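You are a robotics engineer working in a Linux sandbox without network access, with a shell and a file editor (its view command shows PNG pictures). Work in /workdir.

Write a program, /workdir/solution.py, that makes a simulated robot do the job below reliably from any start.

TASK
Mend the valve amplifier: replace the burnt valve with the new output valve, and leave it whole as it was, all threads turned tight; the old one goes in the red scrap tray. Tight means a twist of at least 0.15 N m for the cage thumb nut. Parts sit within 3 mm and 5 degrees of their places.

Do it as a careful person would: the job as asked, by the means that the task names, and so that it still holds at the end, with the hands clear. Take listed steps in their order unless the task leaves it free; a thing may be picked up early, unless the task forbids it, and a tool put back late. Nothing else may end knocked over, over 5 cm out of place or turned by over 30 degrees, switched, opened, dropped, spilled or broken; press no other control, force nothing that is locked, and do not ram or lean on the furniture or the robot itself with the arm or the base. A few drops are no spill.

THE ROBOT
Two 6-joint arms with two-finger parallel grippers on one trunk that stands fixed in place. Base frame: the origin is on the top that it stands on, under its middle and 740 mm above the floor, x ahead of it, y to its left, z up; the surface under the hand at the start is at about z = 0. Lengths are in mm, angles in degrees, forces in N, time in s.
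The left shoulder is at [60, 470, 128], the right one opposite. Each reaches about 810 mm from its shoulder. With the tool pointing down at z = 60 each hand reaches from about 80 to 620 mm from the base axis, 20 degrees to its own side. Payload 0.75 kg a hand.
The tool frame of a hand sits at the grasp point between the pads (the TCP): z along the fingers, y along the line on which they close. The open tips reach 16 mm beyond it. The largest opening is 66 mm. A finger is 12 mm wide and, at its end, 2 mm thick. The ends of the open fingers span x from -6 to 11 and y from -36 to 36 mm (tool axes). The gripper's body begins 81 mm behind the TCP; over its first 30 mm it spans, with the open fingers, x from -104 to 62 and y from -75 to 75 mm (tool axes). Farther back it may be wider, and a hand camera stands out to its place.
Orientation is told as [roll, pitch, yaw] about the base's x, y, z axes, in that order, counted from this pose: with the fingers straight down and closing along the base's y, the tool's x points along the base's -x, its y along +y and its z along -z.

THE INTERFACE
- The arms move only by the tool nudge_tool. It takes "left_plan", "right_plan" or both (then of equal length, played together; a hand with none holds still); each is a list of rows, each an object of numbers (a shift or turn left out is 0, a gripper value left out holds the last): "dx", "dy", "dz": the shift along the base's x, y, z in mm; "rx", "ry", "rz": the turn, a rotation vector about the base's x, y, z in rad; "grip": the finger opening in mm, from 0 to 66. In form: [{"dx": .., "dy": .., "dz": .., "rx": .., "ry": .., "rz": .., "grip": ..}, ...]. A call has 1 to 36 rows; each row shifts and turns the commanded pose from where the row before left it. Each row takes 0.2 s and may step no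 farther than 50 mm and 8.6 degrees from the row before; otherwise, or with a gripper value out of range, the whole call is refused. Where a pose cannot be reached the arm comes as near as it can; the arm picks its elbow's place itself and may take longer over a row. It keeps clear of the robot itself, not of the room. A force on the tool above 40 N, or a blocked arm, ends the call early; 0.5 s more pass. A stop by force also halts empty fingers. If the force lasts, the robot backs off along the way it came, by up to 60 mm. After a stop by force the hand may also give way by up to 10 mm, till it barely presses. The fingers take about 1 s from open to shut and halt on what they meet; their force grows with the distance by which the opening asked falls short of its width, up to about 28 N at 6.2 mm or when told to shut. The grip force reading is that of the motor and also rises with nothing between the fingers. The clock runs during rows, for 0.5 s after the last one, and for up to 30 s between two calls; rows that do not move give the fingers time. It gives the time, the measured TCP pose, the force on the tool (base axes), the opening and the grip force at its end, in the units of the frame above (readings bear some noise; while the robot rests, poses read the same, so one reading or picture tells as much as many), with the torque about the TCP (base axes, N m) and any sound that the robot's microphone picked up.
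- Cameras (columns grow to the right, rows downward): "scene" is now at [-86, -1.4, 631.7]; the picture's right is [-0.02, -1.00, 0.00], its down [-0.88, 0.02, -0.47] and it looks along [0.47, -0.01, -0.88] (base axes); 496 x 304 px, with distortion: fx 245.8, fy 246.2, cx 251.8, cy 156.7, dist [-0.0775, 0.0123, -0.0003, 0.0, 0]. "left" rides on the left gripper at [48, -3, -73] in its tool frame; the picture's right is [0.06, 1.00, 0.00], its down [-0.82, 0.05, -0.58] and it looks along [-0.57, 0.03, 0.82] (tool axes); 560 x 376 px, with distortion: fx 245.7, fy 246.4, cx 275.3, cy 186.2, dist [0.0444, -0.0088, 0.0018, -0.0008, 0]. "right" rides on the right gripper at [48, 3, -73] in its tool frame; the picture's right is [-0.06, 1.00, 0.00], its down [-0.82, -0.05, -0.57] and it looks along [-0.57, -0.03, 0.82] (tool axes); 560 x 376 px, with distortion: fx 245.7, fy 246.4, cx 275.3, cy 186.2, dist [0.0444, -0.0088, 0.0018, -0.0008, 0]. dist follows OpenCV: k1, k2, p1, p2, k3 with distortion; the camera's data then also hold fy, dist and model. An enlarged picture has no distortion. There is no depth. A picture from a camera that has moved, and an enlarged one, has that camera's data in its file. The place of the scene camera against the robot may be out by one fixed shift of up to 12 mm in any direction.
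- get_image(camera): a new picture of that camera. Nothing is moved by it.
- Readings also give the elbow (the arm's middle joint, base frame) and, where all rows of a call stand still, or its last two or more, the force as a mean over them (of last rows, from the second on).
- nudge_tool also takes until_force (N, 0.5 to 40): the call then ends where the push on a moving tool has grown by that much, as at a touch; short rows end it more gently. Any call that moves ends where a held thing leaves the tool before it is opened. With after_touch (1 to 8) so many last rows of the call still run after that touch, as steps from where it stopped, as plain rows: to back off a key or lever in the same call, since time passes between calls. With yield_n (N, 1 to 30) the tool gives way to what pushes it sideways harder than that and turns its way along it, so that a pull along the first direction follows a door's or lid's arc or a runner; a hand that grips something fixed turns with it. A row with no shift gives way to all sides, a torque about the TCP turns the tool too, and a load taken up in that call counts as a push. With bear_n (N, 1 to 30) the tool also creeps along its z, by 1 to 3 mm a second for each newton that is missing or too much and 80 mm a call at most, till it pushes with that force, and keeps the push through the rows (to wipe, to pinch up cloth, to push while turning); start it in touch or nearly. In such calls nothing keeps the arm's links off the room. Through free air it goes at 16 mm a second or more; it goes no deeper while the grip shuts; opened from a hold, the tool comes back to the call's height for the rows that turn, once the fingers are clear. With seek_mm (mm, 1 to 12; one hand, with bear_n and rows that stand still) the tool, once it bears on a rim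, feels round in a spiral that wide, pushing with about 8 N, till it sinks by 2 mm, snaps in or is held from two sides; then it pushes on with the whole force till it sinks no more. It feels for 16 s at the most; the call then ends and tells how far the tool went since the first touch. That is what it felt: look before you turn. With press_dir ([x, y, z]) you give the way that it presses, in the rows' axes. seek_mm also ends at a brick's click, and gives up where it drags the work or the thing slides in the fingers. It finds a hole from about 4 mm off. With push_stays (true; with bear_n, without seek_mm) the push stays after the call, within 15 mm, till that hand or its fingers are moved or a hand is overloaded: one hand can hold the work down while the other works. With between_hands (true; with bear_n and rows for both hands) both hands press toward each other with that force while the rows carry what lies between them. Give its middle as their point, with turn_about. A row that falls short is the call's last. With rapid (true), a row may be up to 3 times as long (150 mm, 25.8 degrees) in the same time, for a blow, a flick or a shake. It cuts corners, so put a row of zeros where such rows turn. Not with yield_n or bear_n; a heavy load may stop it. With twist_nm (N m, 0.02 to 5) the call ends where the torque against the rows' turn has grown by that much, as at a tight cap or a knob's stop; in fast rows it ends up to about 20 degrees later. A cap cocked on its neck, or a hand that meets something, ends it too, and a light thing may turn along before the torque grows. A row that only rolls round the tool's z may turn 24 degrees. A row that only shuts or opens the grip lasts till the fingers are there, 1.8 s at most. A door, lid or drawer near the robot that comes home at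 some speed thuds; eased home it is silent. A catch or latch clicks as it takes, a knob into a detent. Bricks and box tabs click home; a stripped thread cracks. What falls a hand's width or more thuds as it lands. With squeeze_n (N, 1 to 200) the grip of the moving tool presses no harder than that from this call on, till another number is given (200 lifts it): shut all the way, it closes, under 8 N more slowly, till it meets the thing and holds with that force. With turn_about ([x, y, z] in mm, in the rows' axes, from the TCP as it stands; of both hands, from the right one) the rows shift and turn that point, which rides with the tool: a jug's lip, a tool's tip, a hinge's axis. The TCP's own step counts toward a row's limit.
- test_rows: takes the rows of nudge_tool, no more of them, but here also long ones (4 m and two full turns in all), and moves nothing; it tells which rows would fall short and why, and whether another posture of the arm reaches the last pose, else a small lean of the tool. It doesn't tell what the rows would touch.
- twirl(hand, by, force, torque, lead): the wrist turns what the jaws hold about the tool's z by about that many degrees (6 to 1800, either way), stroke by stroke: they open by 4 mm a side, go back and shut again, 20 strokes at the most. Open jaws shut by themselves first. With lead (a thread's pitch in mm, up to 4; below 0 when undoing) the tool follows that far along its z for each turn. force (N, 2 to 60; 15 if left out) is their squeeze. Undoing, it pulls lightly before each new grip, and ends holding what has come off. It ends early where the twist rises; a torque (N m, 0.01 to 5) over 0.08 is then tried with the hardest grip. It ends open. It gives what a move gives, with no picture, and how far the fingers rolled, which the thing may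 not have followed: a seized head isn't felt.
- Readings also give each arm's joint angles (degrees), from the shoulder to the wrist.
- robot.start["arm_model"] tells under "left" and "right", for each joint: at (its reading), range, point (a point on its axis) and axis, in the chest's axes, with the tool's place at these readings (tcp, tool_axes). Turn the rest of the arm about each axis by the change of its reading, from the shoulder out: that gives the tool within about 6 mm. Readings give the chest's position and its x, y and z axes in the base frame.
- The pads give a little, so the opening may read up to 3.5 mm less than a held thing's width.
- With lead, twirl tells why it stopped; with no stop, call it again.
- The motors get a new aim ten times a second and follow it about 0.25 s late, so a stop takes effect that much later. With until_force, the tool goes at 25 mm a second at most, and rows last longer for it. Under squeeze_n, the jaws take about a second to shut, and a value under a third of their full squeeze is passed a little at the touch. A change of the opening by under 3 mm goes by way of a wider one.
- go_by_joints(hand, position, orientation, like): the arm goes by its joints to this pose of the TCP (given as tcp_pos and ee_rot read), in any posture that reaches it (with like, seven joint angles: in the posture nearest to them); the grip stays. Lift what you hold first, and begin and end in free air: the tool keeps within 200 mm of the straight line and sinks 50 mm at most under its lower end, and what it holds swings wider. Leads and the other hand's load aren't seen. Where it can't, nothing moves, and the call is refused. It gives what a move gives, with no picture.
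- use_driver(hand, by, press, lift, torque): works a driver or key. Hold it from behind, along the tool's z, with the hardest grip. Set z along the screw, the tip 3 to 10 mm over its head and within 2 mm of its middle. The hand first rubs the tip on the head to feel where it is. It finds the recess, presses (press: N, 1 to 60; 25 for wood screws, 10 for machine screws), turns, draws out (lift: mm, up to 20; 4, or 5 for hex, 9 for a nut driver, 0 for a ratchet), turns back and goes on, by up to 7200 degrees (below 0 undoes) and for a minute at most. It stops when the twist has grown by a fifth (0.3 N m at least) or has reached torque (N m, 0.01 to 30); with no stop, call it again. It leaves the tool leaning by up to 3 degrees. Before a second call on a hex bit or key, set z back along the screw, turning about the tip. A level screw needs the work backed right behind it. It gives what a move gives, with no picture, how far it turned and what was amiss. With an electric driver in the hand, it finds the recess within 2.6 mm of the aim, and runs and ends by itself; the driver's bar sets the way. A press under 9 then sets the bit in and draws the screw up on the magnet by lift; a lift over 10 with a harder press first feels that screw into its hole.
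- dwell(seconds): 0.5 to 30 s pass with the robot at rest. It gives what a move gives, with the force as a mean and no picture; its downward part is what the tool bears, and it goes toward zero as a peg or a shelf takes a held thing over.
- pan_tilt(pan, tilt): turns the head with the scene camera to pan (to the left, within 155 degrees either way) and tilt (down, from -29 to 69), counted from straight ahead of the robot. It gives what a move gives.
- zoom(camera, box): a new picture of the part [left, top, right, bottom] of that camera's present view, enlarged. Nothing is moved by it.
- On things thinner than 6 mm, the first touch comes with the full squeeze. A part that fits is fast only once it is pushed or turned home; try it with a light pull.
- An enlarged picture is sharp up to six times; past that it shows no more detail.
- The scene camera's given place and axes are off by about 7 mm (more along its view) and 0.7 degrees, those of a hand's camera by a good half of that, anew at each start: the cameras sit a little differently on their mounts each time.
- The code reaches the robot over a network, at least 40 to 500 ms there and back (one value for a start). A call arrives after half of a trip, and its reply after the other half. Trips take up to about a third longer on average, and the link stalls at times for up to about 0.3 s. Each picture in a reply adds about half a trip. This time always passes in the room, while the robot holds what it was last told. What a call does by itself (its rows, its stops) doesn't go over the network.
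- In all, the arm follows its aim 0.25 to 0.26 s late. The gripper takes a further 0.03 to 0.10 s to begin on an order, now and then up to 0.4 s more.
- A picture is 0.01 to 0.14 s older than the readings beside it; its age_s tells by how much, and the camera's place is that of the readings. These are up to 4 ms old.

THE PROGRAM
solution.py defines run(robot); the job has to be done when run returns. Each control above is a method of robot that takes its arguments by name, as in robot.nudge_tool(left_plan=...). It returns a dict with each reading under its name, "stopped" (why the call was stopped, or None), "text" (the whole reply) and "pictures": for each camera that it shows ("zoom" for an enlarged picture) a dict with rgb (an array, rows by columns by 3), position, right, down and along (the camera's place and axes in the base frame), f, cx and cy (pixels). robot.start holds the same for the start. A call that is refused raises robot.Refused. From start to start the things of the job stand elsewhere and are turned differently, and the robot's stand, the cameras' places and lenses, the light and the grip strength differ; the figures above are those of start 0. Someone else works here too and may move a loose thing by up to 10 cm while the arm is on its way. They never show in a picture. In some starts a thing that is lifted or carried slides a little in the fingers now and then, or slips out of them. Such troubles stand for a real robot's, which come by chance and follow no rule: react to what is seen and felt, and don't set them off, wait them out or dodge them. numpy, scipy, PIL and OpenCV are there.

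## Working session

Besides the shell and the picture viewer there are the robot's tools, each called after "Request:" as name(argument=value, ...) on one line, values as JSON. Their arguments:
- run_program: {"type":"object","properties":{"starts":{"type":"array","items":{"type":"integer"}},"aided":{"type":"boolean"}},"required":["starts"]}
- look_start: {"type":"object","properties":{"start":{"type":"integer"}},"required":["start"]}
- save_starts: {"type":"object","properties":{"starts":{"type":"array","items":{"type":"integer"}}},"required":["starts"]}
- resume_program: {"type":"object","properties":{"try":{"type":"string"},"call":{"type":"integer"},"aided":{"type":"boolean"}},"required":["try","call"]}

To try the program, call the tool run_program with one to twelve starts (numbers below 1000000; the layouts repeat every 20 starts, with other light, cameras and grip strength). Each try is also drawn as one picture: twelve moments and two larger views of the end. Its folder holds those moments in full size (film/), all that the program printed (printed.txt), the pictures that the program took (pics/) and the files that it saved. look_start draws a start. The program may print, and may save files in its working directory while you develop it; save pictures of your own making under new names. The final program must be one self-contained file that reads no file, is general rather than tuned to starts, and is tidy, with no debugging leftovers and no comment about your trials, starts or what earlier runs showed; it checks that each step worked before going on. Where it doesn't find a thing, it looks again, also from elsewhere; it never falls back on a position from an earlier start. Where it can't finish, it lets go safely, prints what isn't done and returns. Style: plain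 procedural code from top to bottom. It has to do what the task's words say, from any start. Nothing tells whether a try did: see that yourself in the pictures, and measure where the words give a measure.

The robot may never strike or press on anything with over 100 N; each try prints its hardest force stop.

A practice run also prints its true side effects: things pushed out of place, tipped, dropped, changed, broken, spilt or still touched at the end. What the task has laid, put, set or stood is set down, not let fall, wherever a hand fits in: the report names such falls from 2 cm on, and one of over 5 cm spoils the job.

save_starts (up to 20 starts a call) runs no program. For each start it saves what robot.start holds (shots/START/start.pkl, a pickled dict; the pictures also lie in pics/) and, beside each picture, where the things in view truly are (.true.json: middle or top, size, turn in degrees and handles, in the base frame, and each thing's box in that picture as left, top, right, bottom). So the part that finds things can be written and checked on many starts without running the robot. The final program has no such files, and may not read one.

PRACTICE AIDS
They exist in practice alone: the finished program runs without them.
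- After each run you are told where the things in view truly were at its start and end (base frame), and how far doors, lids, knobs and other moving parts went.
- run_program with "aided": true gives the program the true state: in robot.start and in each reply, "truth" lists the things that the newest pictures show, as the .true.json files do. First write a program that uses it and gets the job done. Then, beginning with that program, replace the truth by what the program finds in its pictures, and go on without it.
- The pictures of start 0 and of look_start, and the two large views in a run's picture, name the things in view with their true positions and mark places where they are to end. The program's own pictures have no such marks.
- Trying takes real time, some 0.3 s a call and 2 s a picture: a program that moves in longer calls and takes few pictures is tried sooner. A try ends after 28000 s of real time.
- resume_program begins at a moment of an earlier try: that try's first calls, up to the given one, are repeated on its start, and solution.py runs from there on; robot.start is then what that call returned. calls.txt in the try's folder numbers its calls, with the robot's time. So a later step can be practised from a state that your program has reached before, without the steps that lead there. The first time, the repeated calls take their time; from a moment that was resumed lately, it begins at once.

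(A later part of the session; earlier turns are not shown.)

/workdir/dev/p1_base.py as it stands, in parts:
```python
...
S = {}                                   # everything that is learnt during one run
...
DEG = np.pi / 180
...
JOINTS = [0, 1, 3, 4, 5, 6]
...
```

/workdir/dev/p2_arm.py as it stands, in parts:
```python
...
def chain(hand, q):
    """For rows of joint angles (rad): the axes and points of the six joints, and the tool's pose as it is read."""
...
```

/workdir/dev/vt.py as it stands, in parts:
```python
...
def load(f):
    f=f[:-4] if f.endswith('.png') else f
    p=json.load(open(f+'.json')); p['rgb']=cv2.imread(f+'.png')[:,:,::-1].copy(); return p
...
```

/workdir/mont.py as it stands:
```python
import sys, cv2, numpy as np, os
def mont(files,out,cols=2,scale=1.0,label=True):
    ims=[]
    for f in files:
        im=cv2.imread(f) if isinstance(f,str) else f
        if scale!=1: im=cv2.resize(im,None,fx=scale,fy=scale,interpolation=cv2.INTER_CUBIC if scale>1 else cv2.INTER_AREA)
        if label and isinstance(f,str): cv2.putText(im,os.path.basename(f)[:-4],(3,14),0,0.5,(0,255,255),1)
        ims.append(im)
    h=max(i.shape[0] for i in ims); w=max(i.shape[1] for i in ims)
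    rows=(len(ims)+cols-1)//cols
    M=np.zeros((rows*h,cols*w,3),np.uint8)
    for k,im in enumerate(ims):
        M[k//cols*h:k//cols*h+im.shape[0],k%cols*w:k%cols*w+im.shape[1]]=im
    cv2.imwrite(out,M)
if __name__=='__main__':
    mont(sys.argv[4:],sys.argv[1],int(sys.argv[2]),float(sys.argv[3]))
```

```bash
cd /workdir && cat dev/e9.py dev/e11.py; sed -n '/^def row/,$p' dev/core_v1.py | head -150
```

```text
def go(h,T,grip=None,bear=True):
    move(h,T,grip=grip)
    if bear: take_bearing(h,[look(h)])
    show(h)
def body():
    c=np.array(truth('burnt valve')[0]['centre'])*[1,1,0]; S['amp']=frame(c+[4,-5,0]); S['c']=c
    call('pan_tilt',pan=0,tilt=62)
    play_both({h:rows(step_to(h,upright([20,300*s,290],-60*s)))+rest() for h,s in SIDE.items()})
    scene_zoom([40,0,70],80); scene_zoom([-117,-231,43]); scene_zoom([93,-275,20],50)
    for h,s in SIDE.items():
        calibrate_camera(h)
        move(h,upright([20,140*s,250],-90*s)); take_bearing(h,[look(h)],True); show(h)
        go(h,upright([0,122*s,180],-90*s),30)
        G=upright([0,122*s,112],-90*s)
        go(h,G)
        dbg(settle(h,G)); take_bearing(h,[look(h)]); show(h)
        play(h,rows([0,0,-27],6)+rest(2)); show(h)
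    h='left'
    play(h,rest(1,0)+rest(1)); show(h)
    for i in range(5):
        play(h,roll(h,-2)+rest(2)); show(h,'tighten'); dbg(tr('cage thumb nut'))
    play(h,roll(h,-12)+rest(2)); show(h,'tighten'); dbg(tr('cage thumb nut'))
    play_both({'left':rest(1,30),'right':rest(1)+roll('right',-22)})
    for i in range(16):
        plans={}
        for h,s in SIDE.items():
            G=upright([0,122.5*s,83+i*0.36],yaw_of(tool(h)))
            plans[h]=rows(step_to(h,G)*0.4)+(rest(1,0)+roll(h,44)+rest(1)+rest(1,29)+roll(h,-44)+rest(1))*3
        play_both(plans); show('left'); show('right'); dbg(i,tr('cage thumb nut'))
        if i==4:
            for h in SIDE: take_bearing(h,[look(h)])
    todo=set(SIDE)
    for i in range(8):
        play_both({h:rest(1,0)+roll(h,44)+rest(1) for h in todo}); z={h:tool(h)[2,3] for h in todo}
        play_both({h:rows([0,0,12],4)+rest(2) for h in todo})
        for h in list(todo):
            show(h,'pull')
            if tool(h)[2,3]>z[h]+2: todo.discard(h)
        dbg(tr('cage thumb nut'))
        if not todo: break
        play_both({h:rows([0,0,-12],4)+rest(1,29)+roll(h,-44)+rest(1) for h in todo})
    S['nuts_on']=set()
    for h,s in SIDE.items():
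        go(h,upright([0,126*s,125],-90*s)); zoom_at(h,put(tool(h),[0,0,8]),60)
        P=np.array([-10,205,0.] if s>0 else [-95,-130,0.])
        go(h,upright(P+[0,0,125],-90*s)); go(h,upright(P+[0,0,45],-90*s))
        r=play(h,rows([0,0,-30],3),until_force=6); show(h,'touch'); dbg(tr('cage thumb nut'))
        play(h,rest(1,40)+rest(1)); show(h,'open'); play(h,rows([0,0,50],10)+rest()); take_bearing(h,[look(h)]); zoom_at(h,P+[0,0,15],60); dbg(tr('cage thumb nut'))
        go(h,upright(P+[0,0,190],-90*s),66)
    go('right',upright([0,-300,250],90)); scene_zoom([-10,205,10]); scene_zoom([-95,-130,10])
    h='left'
    go(h,upright([0,100,220],-90)); G=upright([0,0,185],-90); go(h,G); settle(h,G); take_bearing(h,[look(h)]); show(h)
    play(h,rows([0,0,-38],6)+rest(2)); take_bearing(h,[look(h)]); show(h)
    play(h,rest(1,0)+rest(1)); show(h,'shut'); dbg(tr('valve cage')); look(h)
    for dz in (8,4,4,6,10,20,30,30):
        play(h,rows([0,0,dz],6)+rest(1)); show(h,'lift'); dbg(tr('valve cage'))
        if dz in(10,30): look(h)
    scene_zoom([0,0,150],80)
    S['cage_on']=False
    P=np.array([90,330,0.])
    move(h,upright(P+[0,0,250],-90),20); show(h); dbg(tr('valve cage'))
    move(h,upright(P+[0,0,110],-90),20); show(h); dbg(tr('valve cage')); look(h)
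    r=play(h,rows([0,0,-40],3),until_force=8); show(h,'touch'); dbg(tr('valve cage'))
    play(h,rest(1,66)+rest(1)); show(h,'open'); play(h,rows([0,0,45],10)+rest()); look(h); dbg(tr('valve cage'))
    play(h,rows([0,0,80],20)+rest()); look(h)
    scene_zoom([0,0,80],42); scene_zoom([40,0,70],80); scene_zoom(P+[0,0,50],80)
def go(h,T,grip=None,bear=True):
    move(h,T,grip=grip)
    if bear: take_bearing(h,[look(h)])
    show(h)
def sv(h,tag): show(h,tag); dbg('      ',tr('burnt valve'))
def body():
    h='left'
    go(h,upright([0,120,230],-90),44); G=upright([0,0,165],-90); go(h,raised(G,25)); settle(h,G); take_bearing(h,[look(h)]); show(h); zoom_at(h,[0,0,110],110)
    play(h,rows([0,0,-42],8)+rest(1)); take_bearing(h,[look(h)]); show(h)
    play(h,rest(1,0)); sv(h,'shut'); zoom_at(h,[0,0,105],130)
    for dz in (8,4,4,4,4,4,15):
        play(h,rows([0,0,dz],4)); sv(h,'lift')
    S['valves_in']={-54,54}
    take_bearing(h,[look(h)]); zoom_at(h,[0,0,90],90); scene_zoom([0,0,80])
    for off,yaw in (((0,0),0),((2,0),0),((0,0),12)):
        G=upright([off[0],off[1],150],-90+yaw); settle(h,G,tries=2); sv(h,f'--- over {off} {yaw}')
        play(h,rows([0,0,-10],5)); sv(h,'down')
        for i in range(8):
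            play(h,rows([0,0,-4],4)); sv(h,'down')
            if S['now'][h+'_force'][2]>28: break
        scene_zoom([0,0,80])
        move(h,upright([0,0,165],-90),6); sv(h,'up')
    go(h,upright([-10,100,240],-90)); scene_zoom([0,0,70])
    go('right',upright([0,-60,190],90)); zoom_at('right',[0,0,65],46)
def rows(step, mm=30., degrees=7., grip=None):
    """Rows that make this shift and turn (base axes) in even steps."""
    step = np.r_[step, np.zeros(6 - len(step))]
    n = int(max(1, np.ceil(np.linalg.norm(step[:3]) / mm), np.ceil(np.linalg.norm(step[3:]) / DEG / degrees)))
    row = dict(zip(('dx', 'dy', 'dz', 'rx', 'ry', 'rz'), (step / n).tolist()))
    if grip is not None:
        row['grip'] = float(grip)
    return [dict(row) for _ in range(n)]


def rest(n=1, grip=None):
    return rows([0, 0, 0], grip=grip) * n


def roll(hand, degrees, pace=22.):
    """Rows that turn the last joint alone; seen from above, a hand that points down turns left."""
    return rows(np.r_[0, 0, 0, -S[hand]['aim'][:, 2] * degrees * DEG], degrees=pace)


def play_both(plans, **options):
    """Plays the rows of one hand or of both."""
    n = max(map(len, plans.values()))
    for k in range(0, n, 36):
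        parts = {hand: (plan + rest(n - len(plan)))[k:k + 36] for hand, plan in plans.items()}
        reply = call('nudge_tool', **{hand + '_plan': part for hand, part in parts.items()}, **options)
        for hand, part in parts.items():
            for row in part:
                S[hand]['aim'] = turn([row['rx'], row['ry'], row['rz']]) @ S[hand]['aim']
            if 'measured one' in (reply['stopped'] or ''):
                S[hand]['aim'] = S[hand]['read'][:3, :3]
        if reply['stopped']:
            break
    return reply


def play(hand, plan, **options):
    return play_both({hand: plan}, **options)


def step_to(hand, T):
    return between(S[hand]['read'], reading_for(hand, T)[0])


def move(hand, T, mm=30., grip=None, **options):
    return play(hand, rows(step_to(hand, T), mm, grip=grip) + rest(), **options)


def settle(hand, T, within=0.8, tries=5, rise=12.):
    """Brings the tool to T exactly. Each try comes in the same way, so that the joints' friction is the same."""
    for k in range(tries + 1):
        miss = between(tool(hand), T)
        if k == tries or k and np.linalg.norm(miss * [1, 1, 0.3, 60, 60, 60]) < within:
            return miss
        out = S[hand]['read'][:3, 3] - [60, 470 * SIDE[hand], 0]
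        out = out * [1, 1, 0] / np.hypot(out[0], out[1])
        aside = np.r_[np.cross(UP, out) * 7, (out + UP) * 2 * DEG]
        above = np.r_[UP * rise, 0, 0, 0]
        play(hand, rows(above + aside + step_to(hand, T) * (1 if k < 2 else 0.7)) + rest() + rows(-aside) + rest()
             + rows(-above, 6) + rest(2))


def begin(robot):
    S.clear()
    S.update(robot=robot, arm_model=robot.start['arm_model'], chest=robot.start['chest position'], amp=np.eye(4),
             cage_on=True, nuts_on={1, -1}, valves_in={-54, 0, 54})
    for hand in SIDE:
        S[hand] = dict(errors=np.zeros(24), cov=np.diag(ERROR_SIZES ** 2), mount=nominal_mount(hand),
                       bias=np.zeros(3), aim=FINGERS_DOWN, last_bearing=np.eye(4))
    call('dwell', seconds=0.5)
```

```bash
cd /workdir && cat > dev/fr2.py <<'E'
import pickle,numpy as np
import matplotlib
E
python3 -c "import matplotlib; print(matplotlib.__version__)"; nproc; python3 - <<'E'
import pickle,numpy as np
np.set_printoptions(precision=2,suppress=True,linewidth=220)
D=np.pi/180
REC,M=pickle.load(open('/workdir/runs/017_start3/rec.pkl','rb'))
for h in ('left',):
    R=[r for r in REC if r[0]==h]
    for i,r in enumerate(R[:50]):
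        print(f'{r[1]:5s}','daim',(r[2]-R[max(i-1,0)][2])/D,'aim-q',(r[2]-r[3])/D, r[4] if len(r)>4 else '')
E
```

```text
2
gbj   daim [0. 0. 0. 0. 0. 0.] aim-q [-0.31 -1.2   0.03  0.1  -0.17 -0.31] 
far   daim [ -2.93  -4.73   4.97  -0.06  -0.22 -92.93] aim-q [-0.36 -0.82 -0.28  0.22  0.05 -0.47] [2.1, -5.9, 1.5]
r0.3  daim [ 0.    0.27 -0.21  0.27 -0.11 -0.05] aim-q [-0.21 -0.56 -0.47  0.24 -0.25 -0.37] [0.7, -1.8, -0.4]
r0.6  daim [-0.13  0.08 -0.02 -0.32 -0.33 -0.07] aim-q [-0.14 -0.42 -0.53 -0.08 -0.24 -0.24] [0.4, -0.6, 0.8]
r1.2  daim [ 0.79  0.19  0.34 -0.48 -0.38  1.24] aim-q [ 0.45 -0.3  -0.2  -0.23 -0.32  0.3 ] [0.4, 1.2, 0.7]
r2.0  daim [-1.77 -0.43 -0.26 -1.22  1.38  0.28] aim-q [-0.35 -0.73 -0.41  0.14  0.02  0.04] [2.8, -2.9, 0.7]
r3.0  daim [-0.16  1.8   1.26  3.47 -2.42  0.4 ] aim-q [-0.46 -0.34  0.08  0.29 -0.43  0.08] [0.0, -1.2, 2.6]
r0.3  daim [ 1.19 -2.21 -1.01 -1.59  2.05 -1.95] aim-q [ 0.2  -0.7  -0.97 -0.03  0.11 -0.35] [1.3, -0.3, -2.3]
r0.6  daim [ 0.37  0.2   0.02 -0.7   0.01  0.63] aim-q [ 0.35 -0.48 -0.89 -0.18 -0.07  0.15] [1.0, 1.3, -1.6]
r1.2  daim [ 0.19 -0.96  0.67 -0.23 -0.51 -0.94] aim-q [ 0.26 -0.9  -0.26 -0.16 -0.18 -0.27] [3.1, -4.1, 2.3]
r2.0  daim [-1.42  1.58 -1.26  1.71  0.92  0.16] aim-q [-0.23 -0.   -1.44  0.09  0.1  -0.06] [-3.0, 4.6, -4.4]
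r3.0  daim [ 2.73 -2.07 -0.98 -3.46 -2.07  1.85] aim-q [ 0.21 -0.62 -1.52 -0.24  0.   -0.06] [-0.5, 1.8, -2.7]
r0.3  daim [-1.75  1.74  1.59  2.48  1.42 -1.66] aim-q [-0.39  0.2  -0.4   0.22  0.23 -0.4 ] [0.9, -0.7, 3.1]
r0.6  daim [0.31 0.13 0.21 0.39 0.15 0.58] aim-q [-0.05  0.02 -0.37  0.23  0.02 -0.09] [0.4, 0.1, 2.3]
r1.2  daim [-0.33  0.35 -0.84  0.33 -0.05 -1.34] aim-q [-0.39  0.08 -1.23  0.38  0.01 -0.64] [-2.7, 3.1, -2.6]
r2.0  daim [-0.76 -1.11 -0.58  0.72 -0.5   2.74] aim-q [-0.41 -1.03 -1.03  0.1  -0.33  0.07] [-1.1, 1.0, -3.9]
r3.0  daim [-0.33  3.36  2.62 -2.21  1.29 -2.61] aim-q [-0.31  0.07 -0.15  0.03 -0.07 -0.29] [0.4, -0.4, 2.5]
r0.3  daim [ 1.17 -2.96 -1.72  1.08 -1.14  0.6 ] aim-q [ 0.42 -0.79 -1.13  0.1  -0.49  0.2 ] [0.3, 0.8, -4.2]
rest  daim [0. 0. 0. 0. 0. 0.] aim-q [ 0.45 -0.72 -1.06  0.08 -0.41  0.34] [0.6, 0.3, -3.6]
r0.6  daim [-0.19  0.35 -0.39 -0.31  0.14  0.09] aim-q [ 0.24 -0.39 -1.34 -0.04 -0.12  0.4 ] [-0.7, 2.7, -4.0]
r1.2  daim [ 0.62  0.24  0.81 -0.45  0.83 -0.57] aim-q [ 0.32 -0.13 -0.52  0.16 -0.08 -0.23] [0.1, 1.3, -0.5]
r2.0  daim [-1.64 -1.81  0.45  0.79 -2.04  2.41] aim-q [-0.18 -0.86 -0.06  0.12 -0.39  0.45] [3.4, -5.5, 1.8]
r3.0  daim [-0.52 -0.7  -2.55 -0.06  1.07  0.94] aim-q [-0.15 -1.02 -0.94  0.   -0.26  0.42] [-1.1, 0.1, -4.6]
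r0.3  daim [ 1.5   1.87  1.61 -0.16  0.15 -2.89] aim-q [ 0.41 -0.09 -0.05 -0.05 -0.17 -0.29] [1.2, 0.3, 2.9]
r0.6  daim [ 0.09  0.31 -0.17 -0.2  -0.43 -0.36] aim-q [ 0.25  0.11 -0.51 -0.   -0.03 -0.51] [0.2, -0.2, 2.8]
r1.2  daim [ 0.52 -1.27 -0.56  1.25  1.18  0.11] aim-q [ 0.45 -0.64 -1.05  0.28  0.06 -0.1 ] [2.0, -1.3, -1.2]
r2.0  daim [ 0.55  1.54 -0.56 -2.66 -0.74 -1.24] aim-q [ 0.38  0.04 -1.24 -0.05 -0.01 -0.19] [-2.4, 6.5, -3.4]
r3.0  daim [-0.41  0.67 -0.48 -1.31 -2.47  4.42] aim-q [-0.05  0.08 -1.15 -0.39 -0.5   0.63] [-2.3, 4.3, -3.4]
r0.3  daim [-0.69 -1.13  2.05  2.86  2.56 -2.74] aim-q [-0.37 -0.83 -0.23  0.   -0.01 -0.15] [2.7, -5.7, 2.7]
r0.6  daim [ 0.17 -0.33 -0.16  0.54  0.22  0.06] aim-q [-0.22 -0.92 -0.47  0.24 -0.01 -0.11] [1.9, -4.8, 1.1]
r1.2  daim [-0.28 -0.76  0.46 -1.62 -1.21 -1.11] aim-q [-0.41 -0.77 -0.46  0.04  0.13 -0.65] [3.3, -6.7, 3.2]
r2.0  daim [ 0.78 -0.43  0.89  2.41 -0.25  1.52] aim-q [-0.09 -0.84 -0.14  0.46 -0.19 -0.04] [5.6, -4.2, 2.2]
r3.0  daim [-1.62  3.16 -2.56  1.15  1.38 -1.69] aim-q [-0.47  0.07 -1.43  0.18  0.18 -0.35] [-4.3, 4.1, -4.0]
far   daim [ 6.49  8.03 -6.42 -2.41 -2.06 97.53] aim-q [ 0.23 -0.16 -1.2  -0.01 -0.12  0.23] [-1.4, 5.5, -2.3]
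r0.3  daim [ 0.12 -0.27  0.2   0.19  0.25  0.1 ] aim-q [ 0.07 -0.46 -0.92  0.17  0.09  0.05] [1.5, -0.6, -0.3]
r0.6  daim [-0.33  0.09 -0.14 -0.27 -0.71  0.46] aim-q [-0.23 -0.32 -1.12 -0.07 -0.03  0.34] [-1.2, 2.8, -2.7]
r1.2  daim [-0.22  0.12 -0.33  0.36 -0.15 -1.52] aim-q [-0.19 -0.29 -1.18 -0.08  0.13 -0.39] [-2.4, 2.9, -1.0]
r2.0  daim [ 1.19 -0.08 -0.63 -1.13  2.39  2.81] aim-q [ 0.24 -0.44 -1.09 -0.25  0.13  0.11] [-2.0, 5.8, -4.5]
r3.0  daim [-1.11 -0.76  3.75 -1.12 -1.11 -4.62] aim-q [-0.21 -1.11 -0.27 -0.27 -0.09 -0.32] [2.1, -7.6, 2.3]
r0.3  daim [ 0.42  0.86 -2.89  2.1  -0.8   2.78] aim-q [ 0.22 -0.23 -1.28  0.24  0.02 -0.04] [-2.4, 5.1, -3.2]
r0.6  daim [-0.08  0.4   0.22 -0.05  0.56 -0.37] aim-q [ 0.13 -0.05 -1.05  0.16  0.2  -0.41] [-2.7, 4.5, -1.8]
r1.2  daim [ 0.33 -0.22 -0.36  0.93  0.41 -0.31] aim-q [ 0.33 -0.29 -1.29  0.11  0.21 -0.38] [-1.6, 3.8, -0.8]
r2.0  daim [-0.18  1.57 -1.81 -2.35  0.03  0.25] aim-q [ 0.13 -0.27 -1.24  0.   -0.01 -0.1 ] [-4.1, 7.0, -3.4]
r3.0  daim [ 0.62 -0.36  3.82 -0.02 -0.12  2.24] aim-q [ 0.37 -0.6  -0.44 -0.02  0.18  0.16] [1.8, -3.5, 3.0]
r0.3  daim [-0.61 -1.39 -1.97  1.08 -0.89 -1.65] aim-q [-0.26 -1.15 -1.19  0.09 -0.03 -0.35] [0.3, -0.5, -4.2]
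r0.6  daim [-0.35  0.12  0.47  0.8   0.57 -0.61] aim-q [-0.31 -0.96 -0.65  0.15  0.35 -0.59] [3.7, -6.9, 1.9]
r1.2  daim [-0.39 -0.52 -0.92  0.08 -0.79 -0.55] aim-q [-0.19 -1.22 -1.27  0.05 -0.2  -0.14] [-0.5, 0.3, -3.9]
r2.0  daim [ 1.53  1.38  0.22 -0.65  0.22  2.48] aim-q [ 0.4   0.05 -1.05 -0.33  0.2   0.38] [-0.7, 2.2, -0.5]
r3.0  daim [-1.24  0.19 -0.66  0.7   1.49 -3.7 ] aim-q [-0.2   0.06 -1.49 -0.07  0.3  -0.34] [-4.5, 5.1, -4.0]
r0.3  daim [ 0.47 -0.88  1.15 -0.54 -1.24  2.26] aim-q [ 0.22 -0.87 -0.48 -0.2   0.1   0.73] [3.4, -6.3, 2.6]Traceback (most recent call last):
  File "<string>", line 1, in <module>
    import matplotlib; print(matplotlib.__version__)
    ^^^^^^^^^^^^^^^^^
ModuleNotFoundError: No module named 'matplotlib'
```

```bash
cd /workdir && cat > dev/fr2.py <<'E'
import pickle,numpy as np
from scipy.optimize import least_squares
np.set_printoptions(precision=2,suppress=True,linewidth=220)
D=np.pi/180
for st in (18,3,25,47):
  REC,M=pickle.load(open(f'/workdir/runs/017_start{st}/rec.pkl','rb'))
  for h in ('left','right'):
    R=[r for r in REC if r[0]==h]
    A=np.array([r[2] for r in R])/D; Q=np.array([r[3] for r in R])/D
    seg=np.cumsum([r[1]=='far' for r in R])-1
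    out=[]
    for j in range(6):
        def res(p):
            sag=p[seg[1:]]; band=p[3]; leak=p[4]
            e=A[1:,j]-Q[:-1,j]-sag   # error if it didn't move
            pred=np.clip(e*(1-leak),-band,band)
            return (A[1:,j]-Q[1:,j]-sag)-pred
        f=least_squares(res,[np.mean(A[:,j]-Q[:,j])]*3+[.3,.1])
        out.append(np.r_[f.x,np.std(f.fun)])
    out=np.array(out).T
    print(st,h); 
    for n,o in zip(('sag0','sag1','sag2','band','leak','rms'),out): print('   ',n,o)
E
python3 dev/fr2.py; ls runs/017_start18 runs/017_start18/pics
```

```text
18 left
    sag0 [-0.03 -0.45 -0.74  0.06  0.03 -0.01]
    sag1 [-0.02 -0.61 -0.81 -0.08  0.11  0.01]
    sag2 [ 0.15 -0.29 -0.71 -0.04  0.08  0.21]
    band [0.27 0.46 0.4  0.14 0.14 0.33]
    leak [0.12 0.18 0.15 0.63 0.47 0.26]
    rms [0.11 0.13 0.13 0.12 0.13 0.21]
18 right
    sag0 [-0.07 -0.84 -0.49  0.05 -0.04 -0.02]
    sag1 [-0.09 -0.9  -0.65  0.02  0.06 -0.11]
    sag2 [-0.12 -0.29 -0.62  0.01 -0.12 -0.13]
    band [0.33 0.53 0.39 0.14 0.14 0.3 ]
    leak [0.09 0.14 0.27 0.77 0.59 0.2 ]
    rms [0.1  0.15 0.17 0.13 0.18 0.17]
3 left
    sag0 [-0.01 -0.4  -0.72  0.07 -0.11 -0.06]
    sag1 [ 0.   -0.67 -0.78 -0.02  0.11 -0.04]
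    sag2 [ 0.16 -0.28 -0.68 -0.03  0.06  0.19]
    band [0.3  0.45 0.48 0.14 0.14 0.36]
    leak [0.22 0.22 0.14 0.27 0.64 0.33]
    rms [0.11 0.13 0.13 0.12 0.14 0.17]
3 right
    sag0 [-0.07 -0.85 -0.54  0.03 -0.02 -0.07]
    sag1 [-0.03 -0.92 -0.69 -0.03  0.12 -0.01]
    sag2 [-0.02 -0.38 -0.52 -0.04 -0.13 -0.05]
    band [0.24 0.51 0.4  0.16 0.1  0.35]
    leak [0.25 0.07 0.19 0.51 0.81 0.3 ]
    rms [0.1  0.14 0.15 0.1  0.17 0.16]
25 left
    sag0 [-0.06 -0.43 -0.7   0.02 -0.03 -0.06]
    sag1 [ 0.01 -0.69 -0.71  0.03  0.12 -0.09]
    sag2 [ 0.12 -0.37 -0.58 -0.01 -0.03  0.19]
    band [0.35 0.42 0.4  0.14 0.16 0.32]
    leak [0.18 0.11 0.14 0.76 0.65 0.08]
    rms [0.12 0.14 0.16 0.11 0.17 0.2 ]
25 right
    sag0 [-0.09 -0.96 -0.31  0.06 -0.15 -0.13]
    sag1 [-0.06 -0.98 -0.52 -0.01 -0.03 -0.  ]
    sag2 [-0.14 -0.29 -0.61 -0.03 -0.16  0.01]
    band [0.26 0.5  0.48 0.15 0.13 0.35]
    leak [0.24 0.05 0.28 0.49 0.39 0.21]
    rms [0.13 0.14 0.15 0.11 0.17 0.16]
47 left
    sag0 [ 0.   -0.46 -0.63  0.08 -0.16 -0.09]
    sag1 [ 0.04 -0.67 -0.77 -0.03  0.14 -0.06]
    sag2 [ 0.22 -0.35 -0.7  -0.02  0.1   0.28]
    band [0.29 0.43 0.41 0.11 0.1  0.35]
    leak [0.36 0.21 0.21 0.71 0.69 0.19]
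    rms [0.14 0.13 0.16 0.12 0.19 0.18]
47 right
    sag0 [-0.04 -0.78 -0.51  0.04 -0.08 -0.06]
    sag1 [-0.14 -0.89 -0.6   0.02 -0.01 -0.11]
    sag2 [-0.07 -0.33 -0.53  0.01 -0.16 -0.02]
    band [0.21 0.49 0.41 0.14 0.12 0.33]
    leak [0.12 0.17 0.13 0.56 0.43 0.24]
    rms [0.13 0.15 0.17 0.11 0.17 0.19]
runs/017_start18:
calls.txt
film
film.png
log.pkl
pics
poses.pkl
printed.txt
rec.pkl
solution.py
states.pkl

runs/017_start18/pics:
000_left.json
000_left.png
000_right.json
000_right.png
000_scene.json
000_scene.png
004_scene.json
004_scene.png
005_scene.json
005_scene.png
006_zoom.json
006_zoom.png
007_scene.json
007_scene.png
008_zoom.json
008_zoom.png
```

```bash
cd /workdir && cat > dev/fr3.py <<'E'
import pickle,numpy as np
exec(open('dev/p1_base.py').read()); exec(open('dev/p2_arm.py').read())
np.set_printoptions(precision=2,suppress=True,linewidth=220)
for st in (18,3,25,47):
  REC,M=pickle.load(open(f'/workdir/runs/017_start{st}/rec.pkl','rb'))
  LOG=pickle.load(open(f'/workdir/runs/017_start{st}/log.pkl','rb'))
  N=[l for l in LOG if l[0]=='nudge_tool']
  for h in ('left','right'):
    S[h]=dict(model=M[h])
    R=[r for r in REC if r[0]==h][1:]
    A=np.array([r[2] for r in R]); Q=np.array([r[3] for r in R])
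    QJ=np.array([np.array(l[2][h+'_joint angles'])[JOINTS]*DEG for l in N])
    print(st,h,'q-joint readings mean',(Q-QJ).mean(0)/DEG,'sd',(Q-QJ).std(0)/DEG)
    ax,pt,T=chain(h,Q)
    tau=np.array([np.vstack([np.cross(a,t[:3,3]-p).T/1000,a.T]).T@np.r_[r[4],r[5]] for a,p,t,r in zip(ax,pt,T,R)])
    seg=np.cumsum([r[1]=='far' for r in R])-1
    out=[]
    for j in range(6):
        X=np.c_[np.eye(3)[seg],tau[:,j]]; y=(A-QJ)[:,j]/DEG
        c=np.linalg.lstsq(X,y,rcond=None)[0]; out.append(np.r_[c,np.std(X@c-y),np.std(tau[:,j])])
    for n,o in zip(('sag0','sag1','sag2','deg/Nm','rms','tau sd'),np.array(out).T): print('   ',n,o)
E
python3 dev/fr3.py
```

```text
18 left q-joint readings mean [-0.03 -0.02  0.03  0.    0.01 -0.04] sd [0.04 0.04 0.04 0.04 0.04 0.06]
    sag0 [-0.03 -0.51 -0.75  0.06  0.03 -0.01]
    sag1 [-0.03 -0.57 -0.8  -0.06  0.12  0.02]
    sag2 [ 0.13 -0.39 -0.69 -0.05  0.06  0.13]
    deg/Nm [-0.82 -0.26 -0.23 -0.07  0.01 -3.25]
    rms [0.19 0.38 0.19 0.18 0.17 0.25]
    tau sd [0.21 0.54 1.49 0.16 0.79 0.08]
18 right q-joint readings mean [ 0.02  0.03 -0.05 -0.01  0.01  0.03] sd [0.04 0.04 0.05 0.04 0.05 0.06]
    sag0 [-0.05 -0.73 -0.53  0.05 -0.03  0.  ]
    sag1 [-0.03 -0.7  -0.74  0.05  0.06 -0.06]
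    sag2 [-0.11 -0.2  -0.66 -0.03 -0.07 -0.07]
    deg/Nm [-0.84 -0.39 -0.2  -0.19 -0.01 -2.71]
    rms [0.21 0.41 0.23 0.16 0.21 0.19]
    tau sd [0.27 0.62 1.39 0.18 0.84 0.09]
3 left q-joint readings mean [ 0.03  0.    0.01 -0.01  0.    0.02] sd [0.04 0.04 0.05 0.04 0.05 0.05]
    sag0 [-0.05 -0.4  -0.69  0.06 -0.1  -0.02]
    sag1 [ 0.03 -0.57 -0.81 -0.01  0.11 -0.04]
    sag2 [ 0.19 -0.4  -0.65 -0.04  0.02  0.23]
    deg/Nm [-0.77 -0.19 -0.24  0.   -0.04 -3.43]
    rms [0.21 0.37 0.21 0.18 0.19 0.22]
    tau sd [0.24 0.63 1.62 0.17 0.82 0.08]
3 right q-joint readings mean [-0.01 -0.03  0.02  0.01  0.01 -0.01] sd [0.04 0.04 0.05 0.04 0.05 0.05]
    sag0 [-0.08 -0.78 -0.51  0.06 -0.02 -0.06]
    sag1 [-0.07 -0.78 -0.64 -0.03  0.11  0.04]
    sag2 [-0.02 -0.36 -0.49 -0.06 -0.08 -0.05]
    deg/Nm [-0.51 -0.27 -0.18 -0.35 -0.05 -3.17]
    rms [0.18 0.44 0.23 0.17 0.18 0.22]
    tau sd [0.23 0.64 1.64 0.14 0.97 0.08]
25 left q-joint readings mean [ 0.03  0.02 -0.    0.01 -0.01  0.03] sd [0.04 0.04 0.04 0.04 0.05 0.05]
    sag0 [-0.07 -0.41 -0.73  0.04 -0.05 -0.06]
    sag1 [-0.03 -0.56 -0.79  0.03  0.11 -0.05]
    sag2 [ 0.16 -0.4  -0.62  0.01 -0.05  0.22]
    deg/Nm [-0.85 -0.3  -0.21  0.01  0.01 -3.29]
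    rms [0.23 0.35 0.24 0.17 0.22 0.23]
    tau sd [0.26 0.58 1.42 0.19 0.76 0.08]
25 right q-joint readings mean [ 0.01 -0.03  0.03 -0.   -0.   -0.  ] sd [0.05 0.04 0.05 0.04 0.05 0.05]
    sag0 [-0.07 -0.89 -0.28  0.07 -0.16 -0.07]
    sag1 [-0.03 -0.81 -0.48 -0.   -0.07  0.01]
    sag2 [-0.07 -0.26 -0.5  -0.06 -0.12  0.01]
    deg/Nm [-0.62 -0.29 -0.21 -0.11 -0.04 -3.5 ]
    rms [0.22 0.42 0.23 0.17 0.2  0.22]
    tau sd [0.23 0.68 1.51 0.14 0.86 0.08]
47 left q-joint readings mean [-0.03 -0.01  0.02  0.01 -0.01 -0.02] sd [0.04 0.04 0.04 0.04 0.05 0.05]
    sag0 [-0.01 -0.49 -0.63  0.08 -0.18 -0.09]
    sag1 [ 0.02 -0.59 -0.79 -0.03  0.12 -0.05]
    sag2 [ 0.2  -0.43 -0.7  -0.02  0.08  0.26]
    deg/Nm [-0.62 -0.25 -0.22  0.09 -0.02 -3.26]
    rms [0.24 0.37 0.23 0.15 0.2  0.22]
    tau sd [0.24 0.54 1.45 0.17 0.79 0.08]
47 right q-joint readings mean [ 0.    0.02 -0.01  0.01 -0.02  0.  ] sd [0.04 0.04 0.05 0.04 0.05 0.05]
    sag0 [-0.09 -0.72 -0.52  0.06 -0.09 -0.02]
    sag1 [-0.12 -0.72 -0.63  0.03 -0.01 -0.04]
    sag2 [-0.03 -0.24 -0.57 -0.   -0.15 -0.03]
    deg/Nm [-0.56 -0.28 -0.22 -0.21  0.   -2.79]
    rms [0.2  0.41 0.23 0.17 0.21 0.25]
    tau sd [0.21 0.6  1.43 0.13 0.86 0.08]
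```

```bash
cd /workdir && python3 mont.py /tmp/m.png 2 1.3 runs/017_start18/pics/005_scene.png runs/017_start18/pics/006_zoom.png runs/017_start18/pics/008_zoom.png runs/017_start3/pics/006_zoom.png; ls runs/013_start0/pics | grep -c zoom; ls runs/013_start0/pics | grep zoom.png | tr '\n' ' '
```

```text
26
006_zoom.png 008_zoom.png 010_zoom.png 099_zoom.png 109_zoom.png 114_zoom.png 124_zoom.png 130_zoom.png 132_zoom.png 160_zoom.png 172_zoom.png 174_zoom.png 176_zoom.png 
```

View /tmp/m.png

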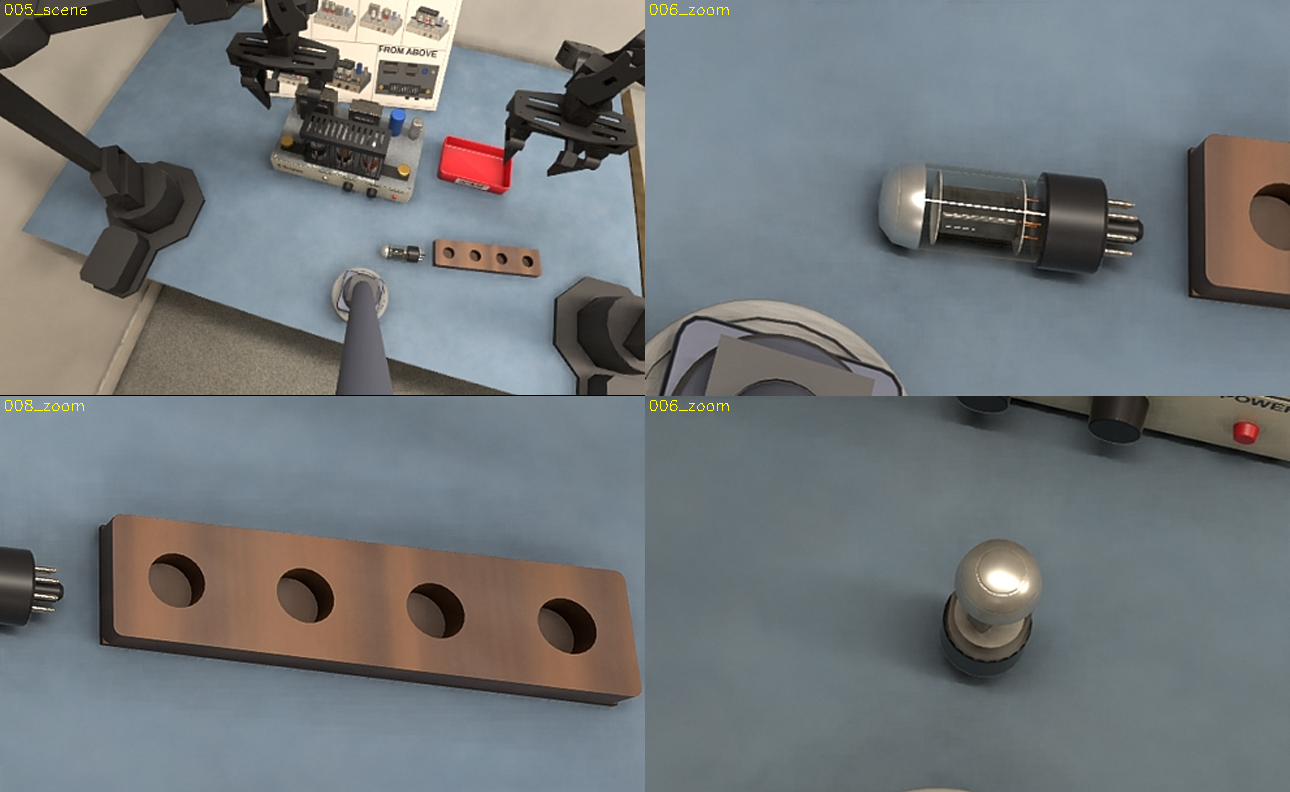

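```bash
cd /workdir && ls runs/016_start0/pics | grep zoom.png | tr '\n' ' '; P=runs/013_start0/pics; Q=runs/016_start0/pics; python3 mont.py /tmp/m.png 3 0.9 $P/008_zoom.png $P/099_zoom.png $P/109_zoom.png $P/130_zoom.png $P/132_zoom.png $P/174_zoom.png $(ls $Q/*zoom.png | tail -n +10 | head -6); cat dev/vt.py | head -40
```

```text
180_zoom.png 192_zoom.png 197_zoom.png 206_zoom.png 208_zoom.png 221_zoom.png 235_zoom.png 249_zoom.png 254_zoom.png 257_zoom.png import numpy as np, cv2, json, pickle, glob, os
from scipy.spatial.transform import Rotation as Rot
from scipy.optimize import least_squares
np.set_printoptions(precision=2,suppress=True,linewidth=200)
def load(f):
    f=f[:-4] if f.endswith('.png') else f
    p=json.load(open(f+'.json')); p['rgb']=cv2.imread(f+'.png')[:,:,::-1].copy(); return p
def cam(p,off=(0,0,0)):
    R=np.array([p['right'],p['down'],p['along']],float); u,_,v=np.linalg.svd(R)
    return dict(R=u@v,c=np.array(p['position'],float)-off,f=p['f'],fy=p.get('fy',p['f']),cx=p['cx'],cy=p['cy'],dist=np.array(p.get('dist',np.zeros(5)),float),rgb=p['rgb'])
def proj(c,P):
    q=(np.asarray(P,float)-c['c'])@c['R'].T
    x,y=q[...,0]/q[...,2],q[...,1]/q[...,2]; k1,k2,p1,p2,k3=c['dist']; r=x*x+y*y; g=1+r*(k1+r*(k2+r*k3))
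    return np.stack([c['f']*(x*g+2*p1*x*y+p2*(r+2*x*x))+c['cx'],c['fy']*(y*g+p1*(r+2*y*y)+2*p2*x*y)+c['cy']],-1)
def ray(c,uv):
    K=np.array([[c['f'],0,c['cx']],[0,c['fy'],c['cy']],[0,0,1]])
    n=cv2.undistortPoints(np.asarray(uv,float).reshape(-1,1,2),K,c['dist']).reshape(-1,2)
    return np.c_[n,np.ones(len(n))]@c['R']
def onz(c,uv,z):
    d=ray(c,uv); return c['c']+d*((z-c['c'][2])/d[:,2])[:,None]
def moved(c,x):
    return dict(c,R=c['R']@Rot.from_rotvec(x[3:]).as_matrix().T,c=c['c']+x[:3])
def pnp(c,P,uv,w=0.001):
    r=least_squares(lambda x:np.r_[(proj(moved(c,x),P)-uv).ravel(),x[:3]*w*10,x[3:]*w*2000],np.zeros(6))
    return moved(c,r.x),r.x,r.fun[:-6]
def grid(im,s=2,step=20,box=None):
    x0,y0=0,0
    if box: x0,y0=box[:2]; im=im[box[1]:box[3],box[0]:box[2]]
    h,w=im.shape[:2]
    o=cv2.resize(np.ascontiguousarray(im[:,:,::-1]),None,fx=s,fy=s,interpolation=cv2.INTER_CUBIC)
    for x in range(-(-x0//step)*step,x0+w,step):
        X=int((x-x0+.5)*s)
        cv2.putText(o,str(x),(X-10,12),0,0.35,(0,255,255),1)
        for y in range(-(-y0//step)*step,y0+h,step): cv2.circle(o,(X,int((y-y0+.5)*s)),1,(0,255,0),-1)
    for y in range(-(-y0//step)*step,y0+h,step): cv2.putText(o,str(y),(0,int((y-y0+.5)*s)+4),0,0.35,(0,255,255),1)
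    return o
def rect(c,z,xr,yr,s=4,step=10,axis=2):
    xs=np.arange(xr[1],xr[0],-1/s); ys=np.arange(yr[1],yr[0],-1/s)
    A,B=np.meshgrid(xs,ys,indexing='ij'); Z=np.full(A.shape,float(z))
    P=np.stack({2:[A,B,Z],0:[Z,B,A],1:[B,Z,A]}[axis],-1)
```

View /tmp/m.png

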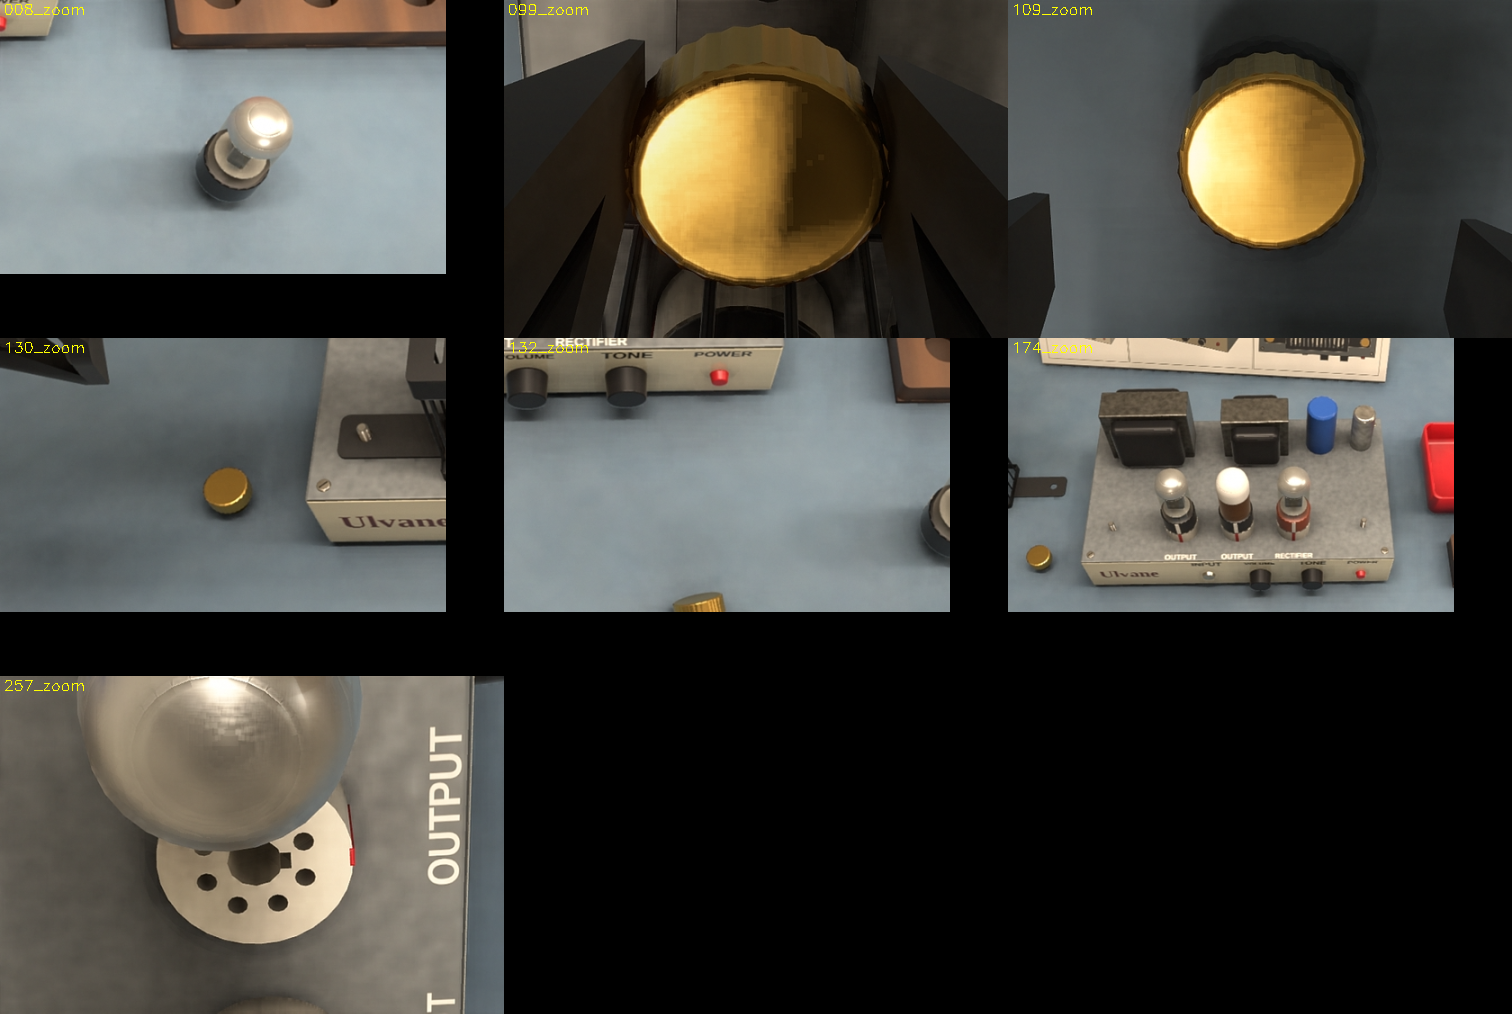

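```bash
cd /workdir && python3 - <<'E'
import json,glob,numpy as np
for n in range(20):
    fs=glob.glob(f'shots/{n}/pics/*.true.json'); T={}
    for f in fs:
        d=json.load(open(f)); d=d if isinstance(d,list) else d.get('things',d)
        for t in d:
            if 'centre' in t: T[(t['name'],tuple(np.round(t['centre'])))]=t
    if n==0: print([ (k) for k in T]); print([t for k,t in T.items() if 'leaf' in k[0] or 'sheet' in k[0]])
    b=[t for k,t in T.items() if k[0]=='burnt valve'][0]; c=np.array(b['centre'])*[1,1,0]
    v=[t for k,t in T.items() if k[0]=='output valve' and k[1][2]<60]
    l=[t for k,t in T.items() if 'leaf' in k[0]]
    print(n,'amp',c[:2].round(),'byaw',b['yaw'],'new',[(np.round(t['centre']),t['yaw'],t.get('tilt')) for t in v],'leaf',[(np.round(t['centre']-c),t['yaw']) for t in l])
E
```

```text
[('valve cage', (np.float64(252.0), np.float64(50.0), np.float64(104.0))), ('output valve', (np.float64(252.0), np.float64(104.0), np.float64(100.0))), ('output valve', (np.float64(135.0), np.float64(-181.0), np.float64(43.0))), ('rectifier valve', (np.float64(252.0), np.float64(-4.0), np.float64(100.0))), ('cage thumb nut', (np.float64(252.0), np.float64(172.0), np.float64(68.0))), ('cage thumb nut', (np.float64(252.0), np.float64(-72.0), np.float64(68.0))), ('burnt valve', (np.float64(252.0), np.float64(50.0), np.float64(100.0))), ('amplifier chassis', (np.float64(293.0), np.float64(50.0), np.float64(62.0))), ('scrap tray', (np.float64(345.0), np.float64(-225.0), np.float64(17.0))), ('valve holder', (np.float64(235.0), np.float64(-270.0), np.float64(10.0))), ('leaflet', (np.float64(595.0), np.float64(81.0), np.float64(133.0)))]
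[{'name': 'leaflet', 'centre': [595.0, 81.0, 133.0], 'size': [420.0, 193.0, 265.0], 'yaw': -95.0, 'tilt': 0, 'foot_top_z': [0.0, 265.0], 'box': [106, 190, 377, 381]}]
0 amp [252.  50.] byaw -90.0 new [(array([ 135., -181.,   43.]), 143.0, 0)] leaf [(array([343.,  31., 133.]), -95.0)]
1 amp [252.  50.] byaw -90.0 new [(array([114., 111.,  43.]), -36.0, 0)] leaf [(array([ 325., -104.,  133.]), -97.0)]
2 amp [202. 100.] byaw -90.0 new [(array([ 42., 138.,  43.]), 111.0, 0)] leaf [(array([322.,  -9., 133.]), -86.0)]
3 amp [252.  50.] byaw -90.0 new [(array([114.,   8.,  43.]), 144.0, 0)] leaf [(array([ 280., -104.,  133.]), -89.0)]
4 amp [202. 100.] byaw -90.0 new [(array([60., 93., 43.]), -83.0, 0)] leaf [(array([318., -36., 133.]), -82.0)]
5 amp [252.  50.] byaw -90.0 new [(array([  92., -113.,   43.]), 174.0, 0)] leaf [(array([336.,  95., 133.]), -85.0)]
6 amp [252.  50.] byaw -90.0 new [(array([ 102., -216.,   43.]), -77.0, 0)] leaf [(array([256., -76., 133.]), -90.0)]
7 amp [152.   0.] byaw -90.0 new [(array([  41., -135.,   43.]), 90.0, 0)] leaf [(array([302.,  48., 133.]), -77.0)]
8 amp [202.  50.] byaw -90.0 new [(array([   5., -183.,   43.]), 43.0, 0)] leaf [(array([312., -55., 133.]), -84.0)]
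9 amp [152.  50.] byaw -90.0 new [(array([ 41., 115.,  43.]), 72.0, 0)] leaf [(array([278., -27., 133.]), -86.0)]
10 amp [252.  50.] byaw -90.0 new [(array([109., 129.,  43.]), 42.0, 0)] leaf [(array([288., -20., 133.]), -97.0)]
11 amp [252.  50.] byaw -90.0 new [(array([110., -11.,  43.]), -134.0, 0)] leaf [(array([331.,  93., 133.]), -91.0)]
12 amp [252.  50.] byaw -90.0 new [(array([ 105., -190.,   43.]), 177.0, 0)] leaf [(array([317., 123., 133.]), -76.0)]
13 amp [252. 100.] byaw -90.0 new [(array([ 116., -114.,   43.]), 74.0, 0)] leaf [(array([305.,  91., 133.]), -106.0)]
14 amp [252.  50.] byaw -90.0 new [(array([ 43., -88.,  43.]), 140.0, 0)] leaf [(array([274., -21., 133.]), -95.0)]
15 amp [152. 100.] byaw -90.0 new [(array([63., 90., 43.]), -73.0, 0)] leaf [(array([270., 126., 133.]), -97.0)]
16 amp [202. 100.] byaw -90.0 new [(array([85., 73., 43.]), 170.0, 0)] leaf [(array([262., -61., 133.]), -92.0)]
17 amp [252.  50.] byaw -90.0 new [(array([ 139., -160.,   43.]), 107.0, 0)] leaf [(array([ 289., -125.,  133.]), -86.0)]
18 amp [252. 100.] byaw -90.0 new [(array([106., -61.,  15.]), -172.0, 92)] leaf [(array([288.,  52., 133.]), -81.0)]
19 amp [152.  50.] byaw -90.0 new [(array([  28., -116.,   43.]), 137.0, 0)] leaf [(array([334.,  95., 133.]), -99.0)]
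```

```bash
cd /workdir && python3 mont.py /tmp/m.png 4 0.8 $(for n in 0 5 7 9 13 15 16 19 2 4 6 11; do echo shots/$n/pics/*scene.png; done); ls runs/013_start0/film | head -20
```

```text
00_0s.png
01_8s.png
02_28s.png
03_51s.png
04_79s.png
05_113s.png
06_137s.png
07_185s.png
08_231s.png
09_271s.png
10_311s.png
11_317s.png
```

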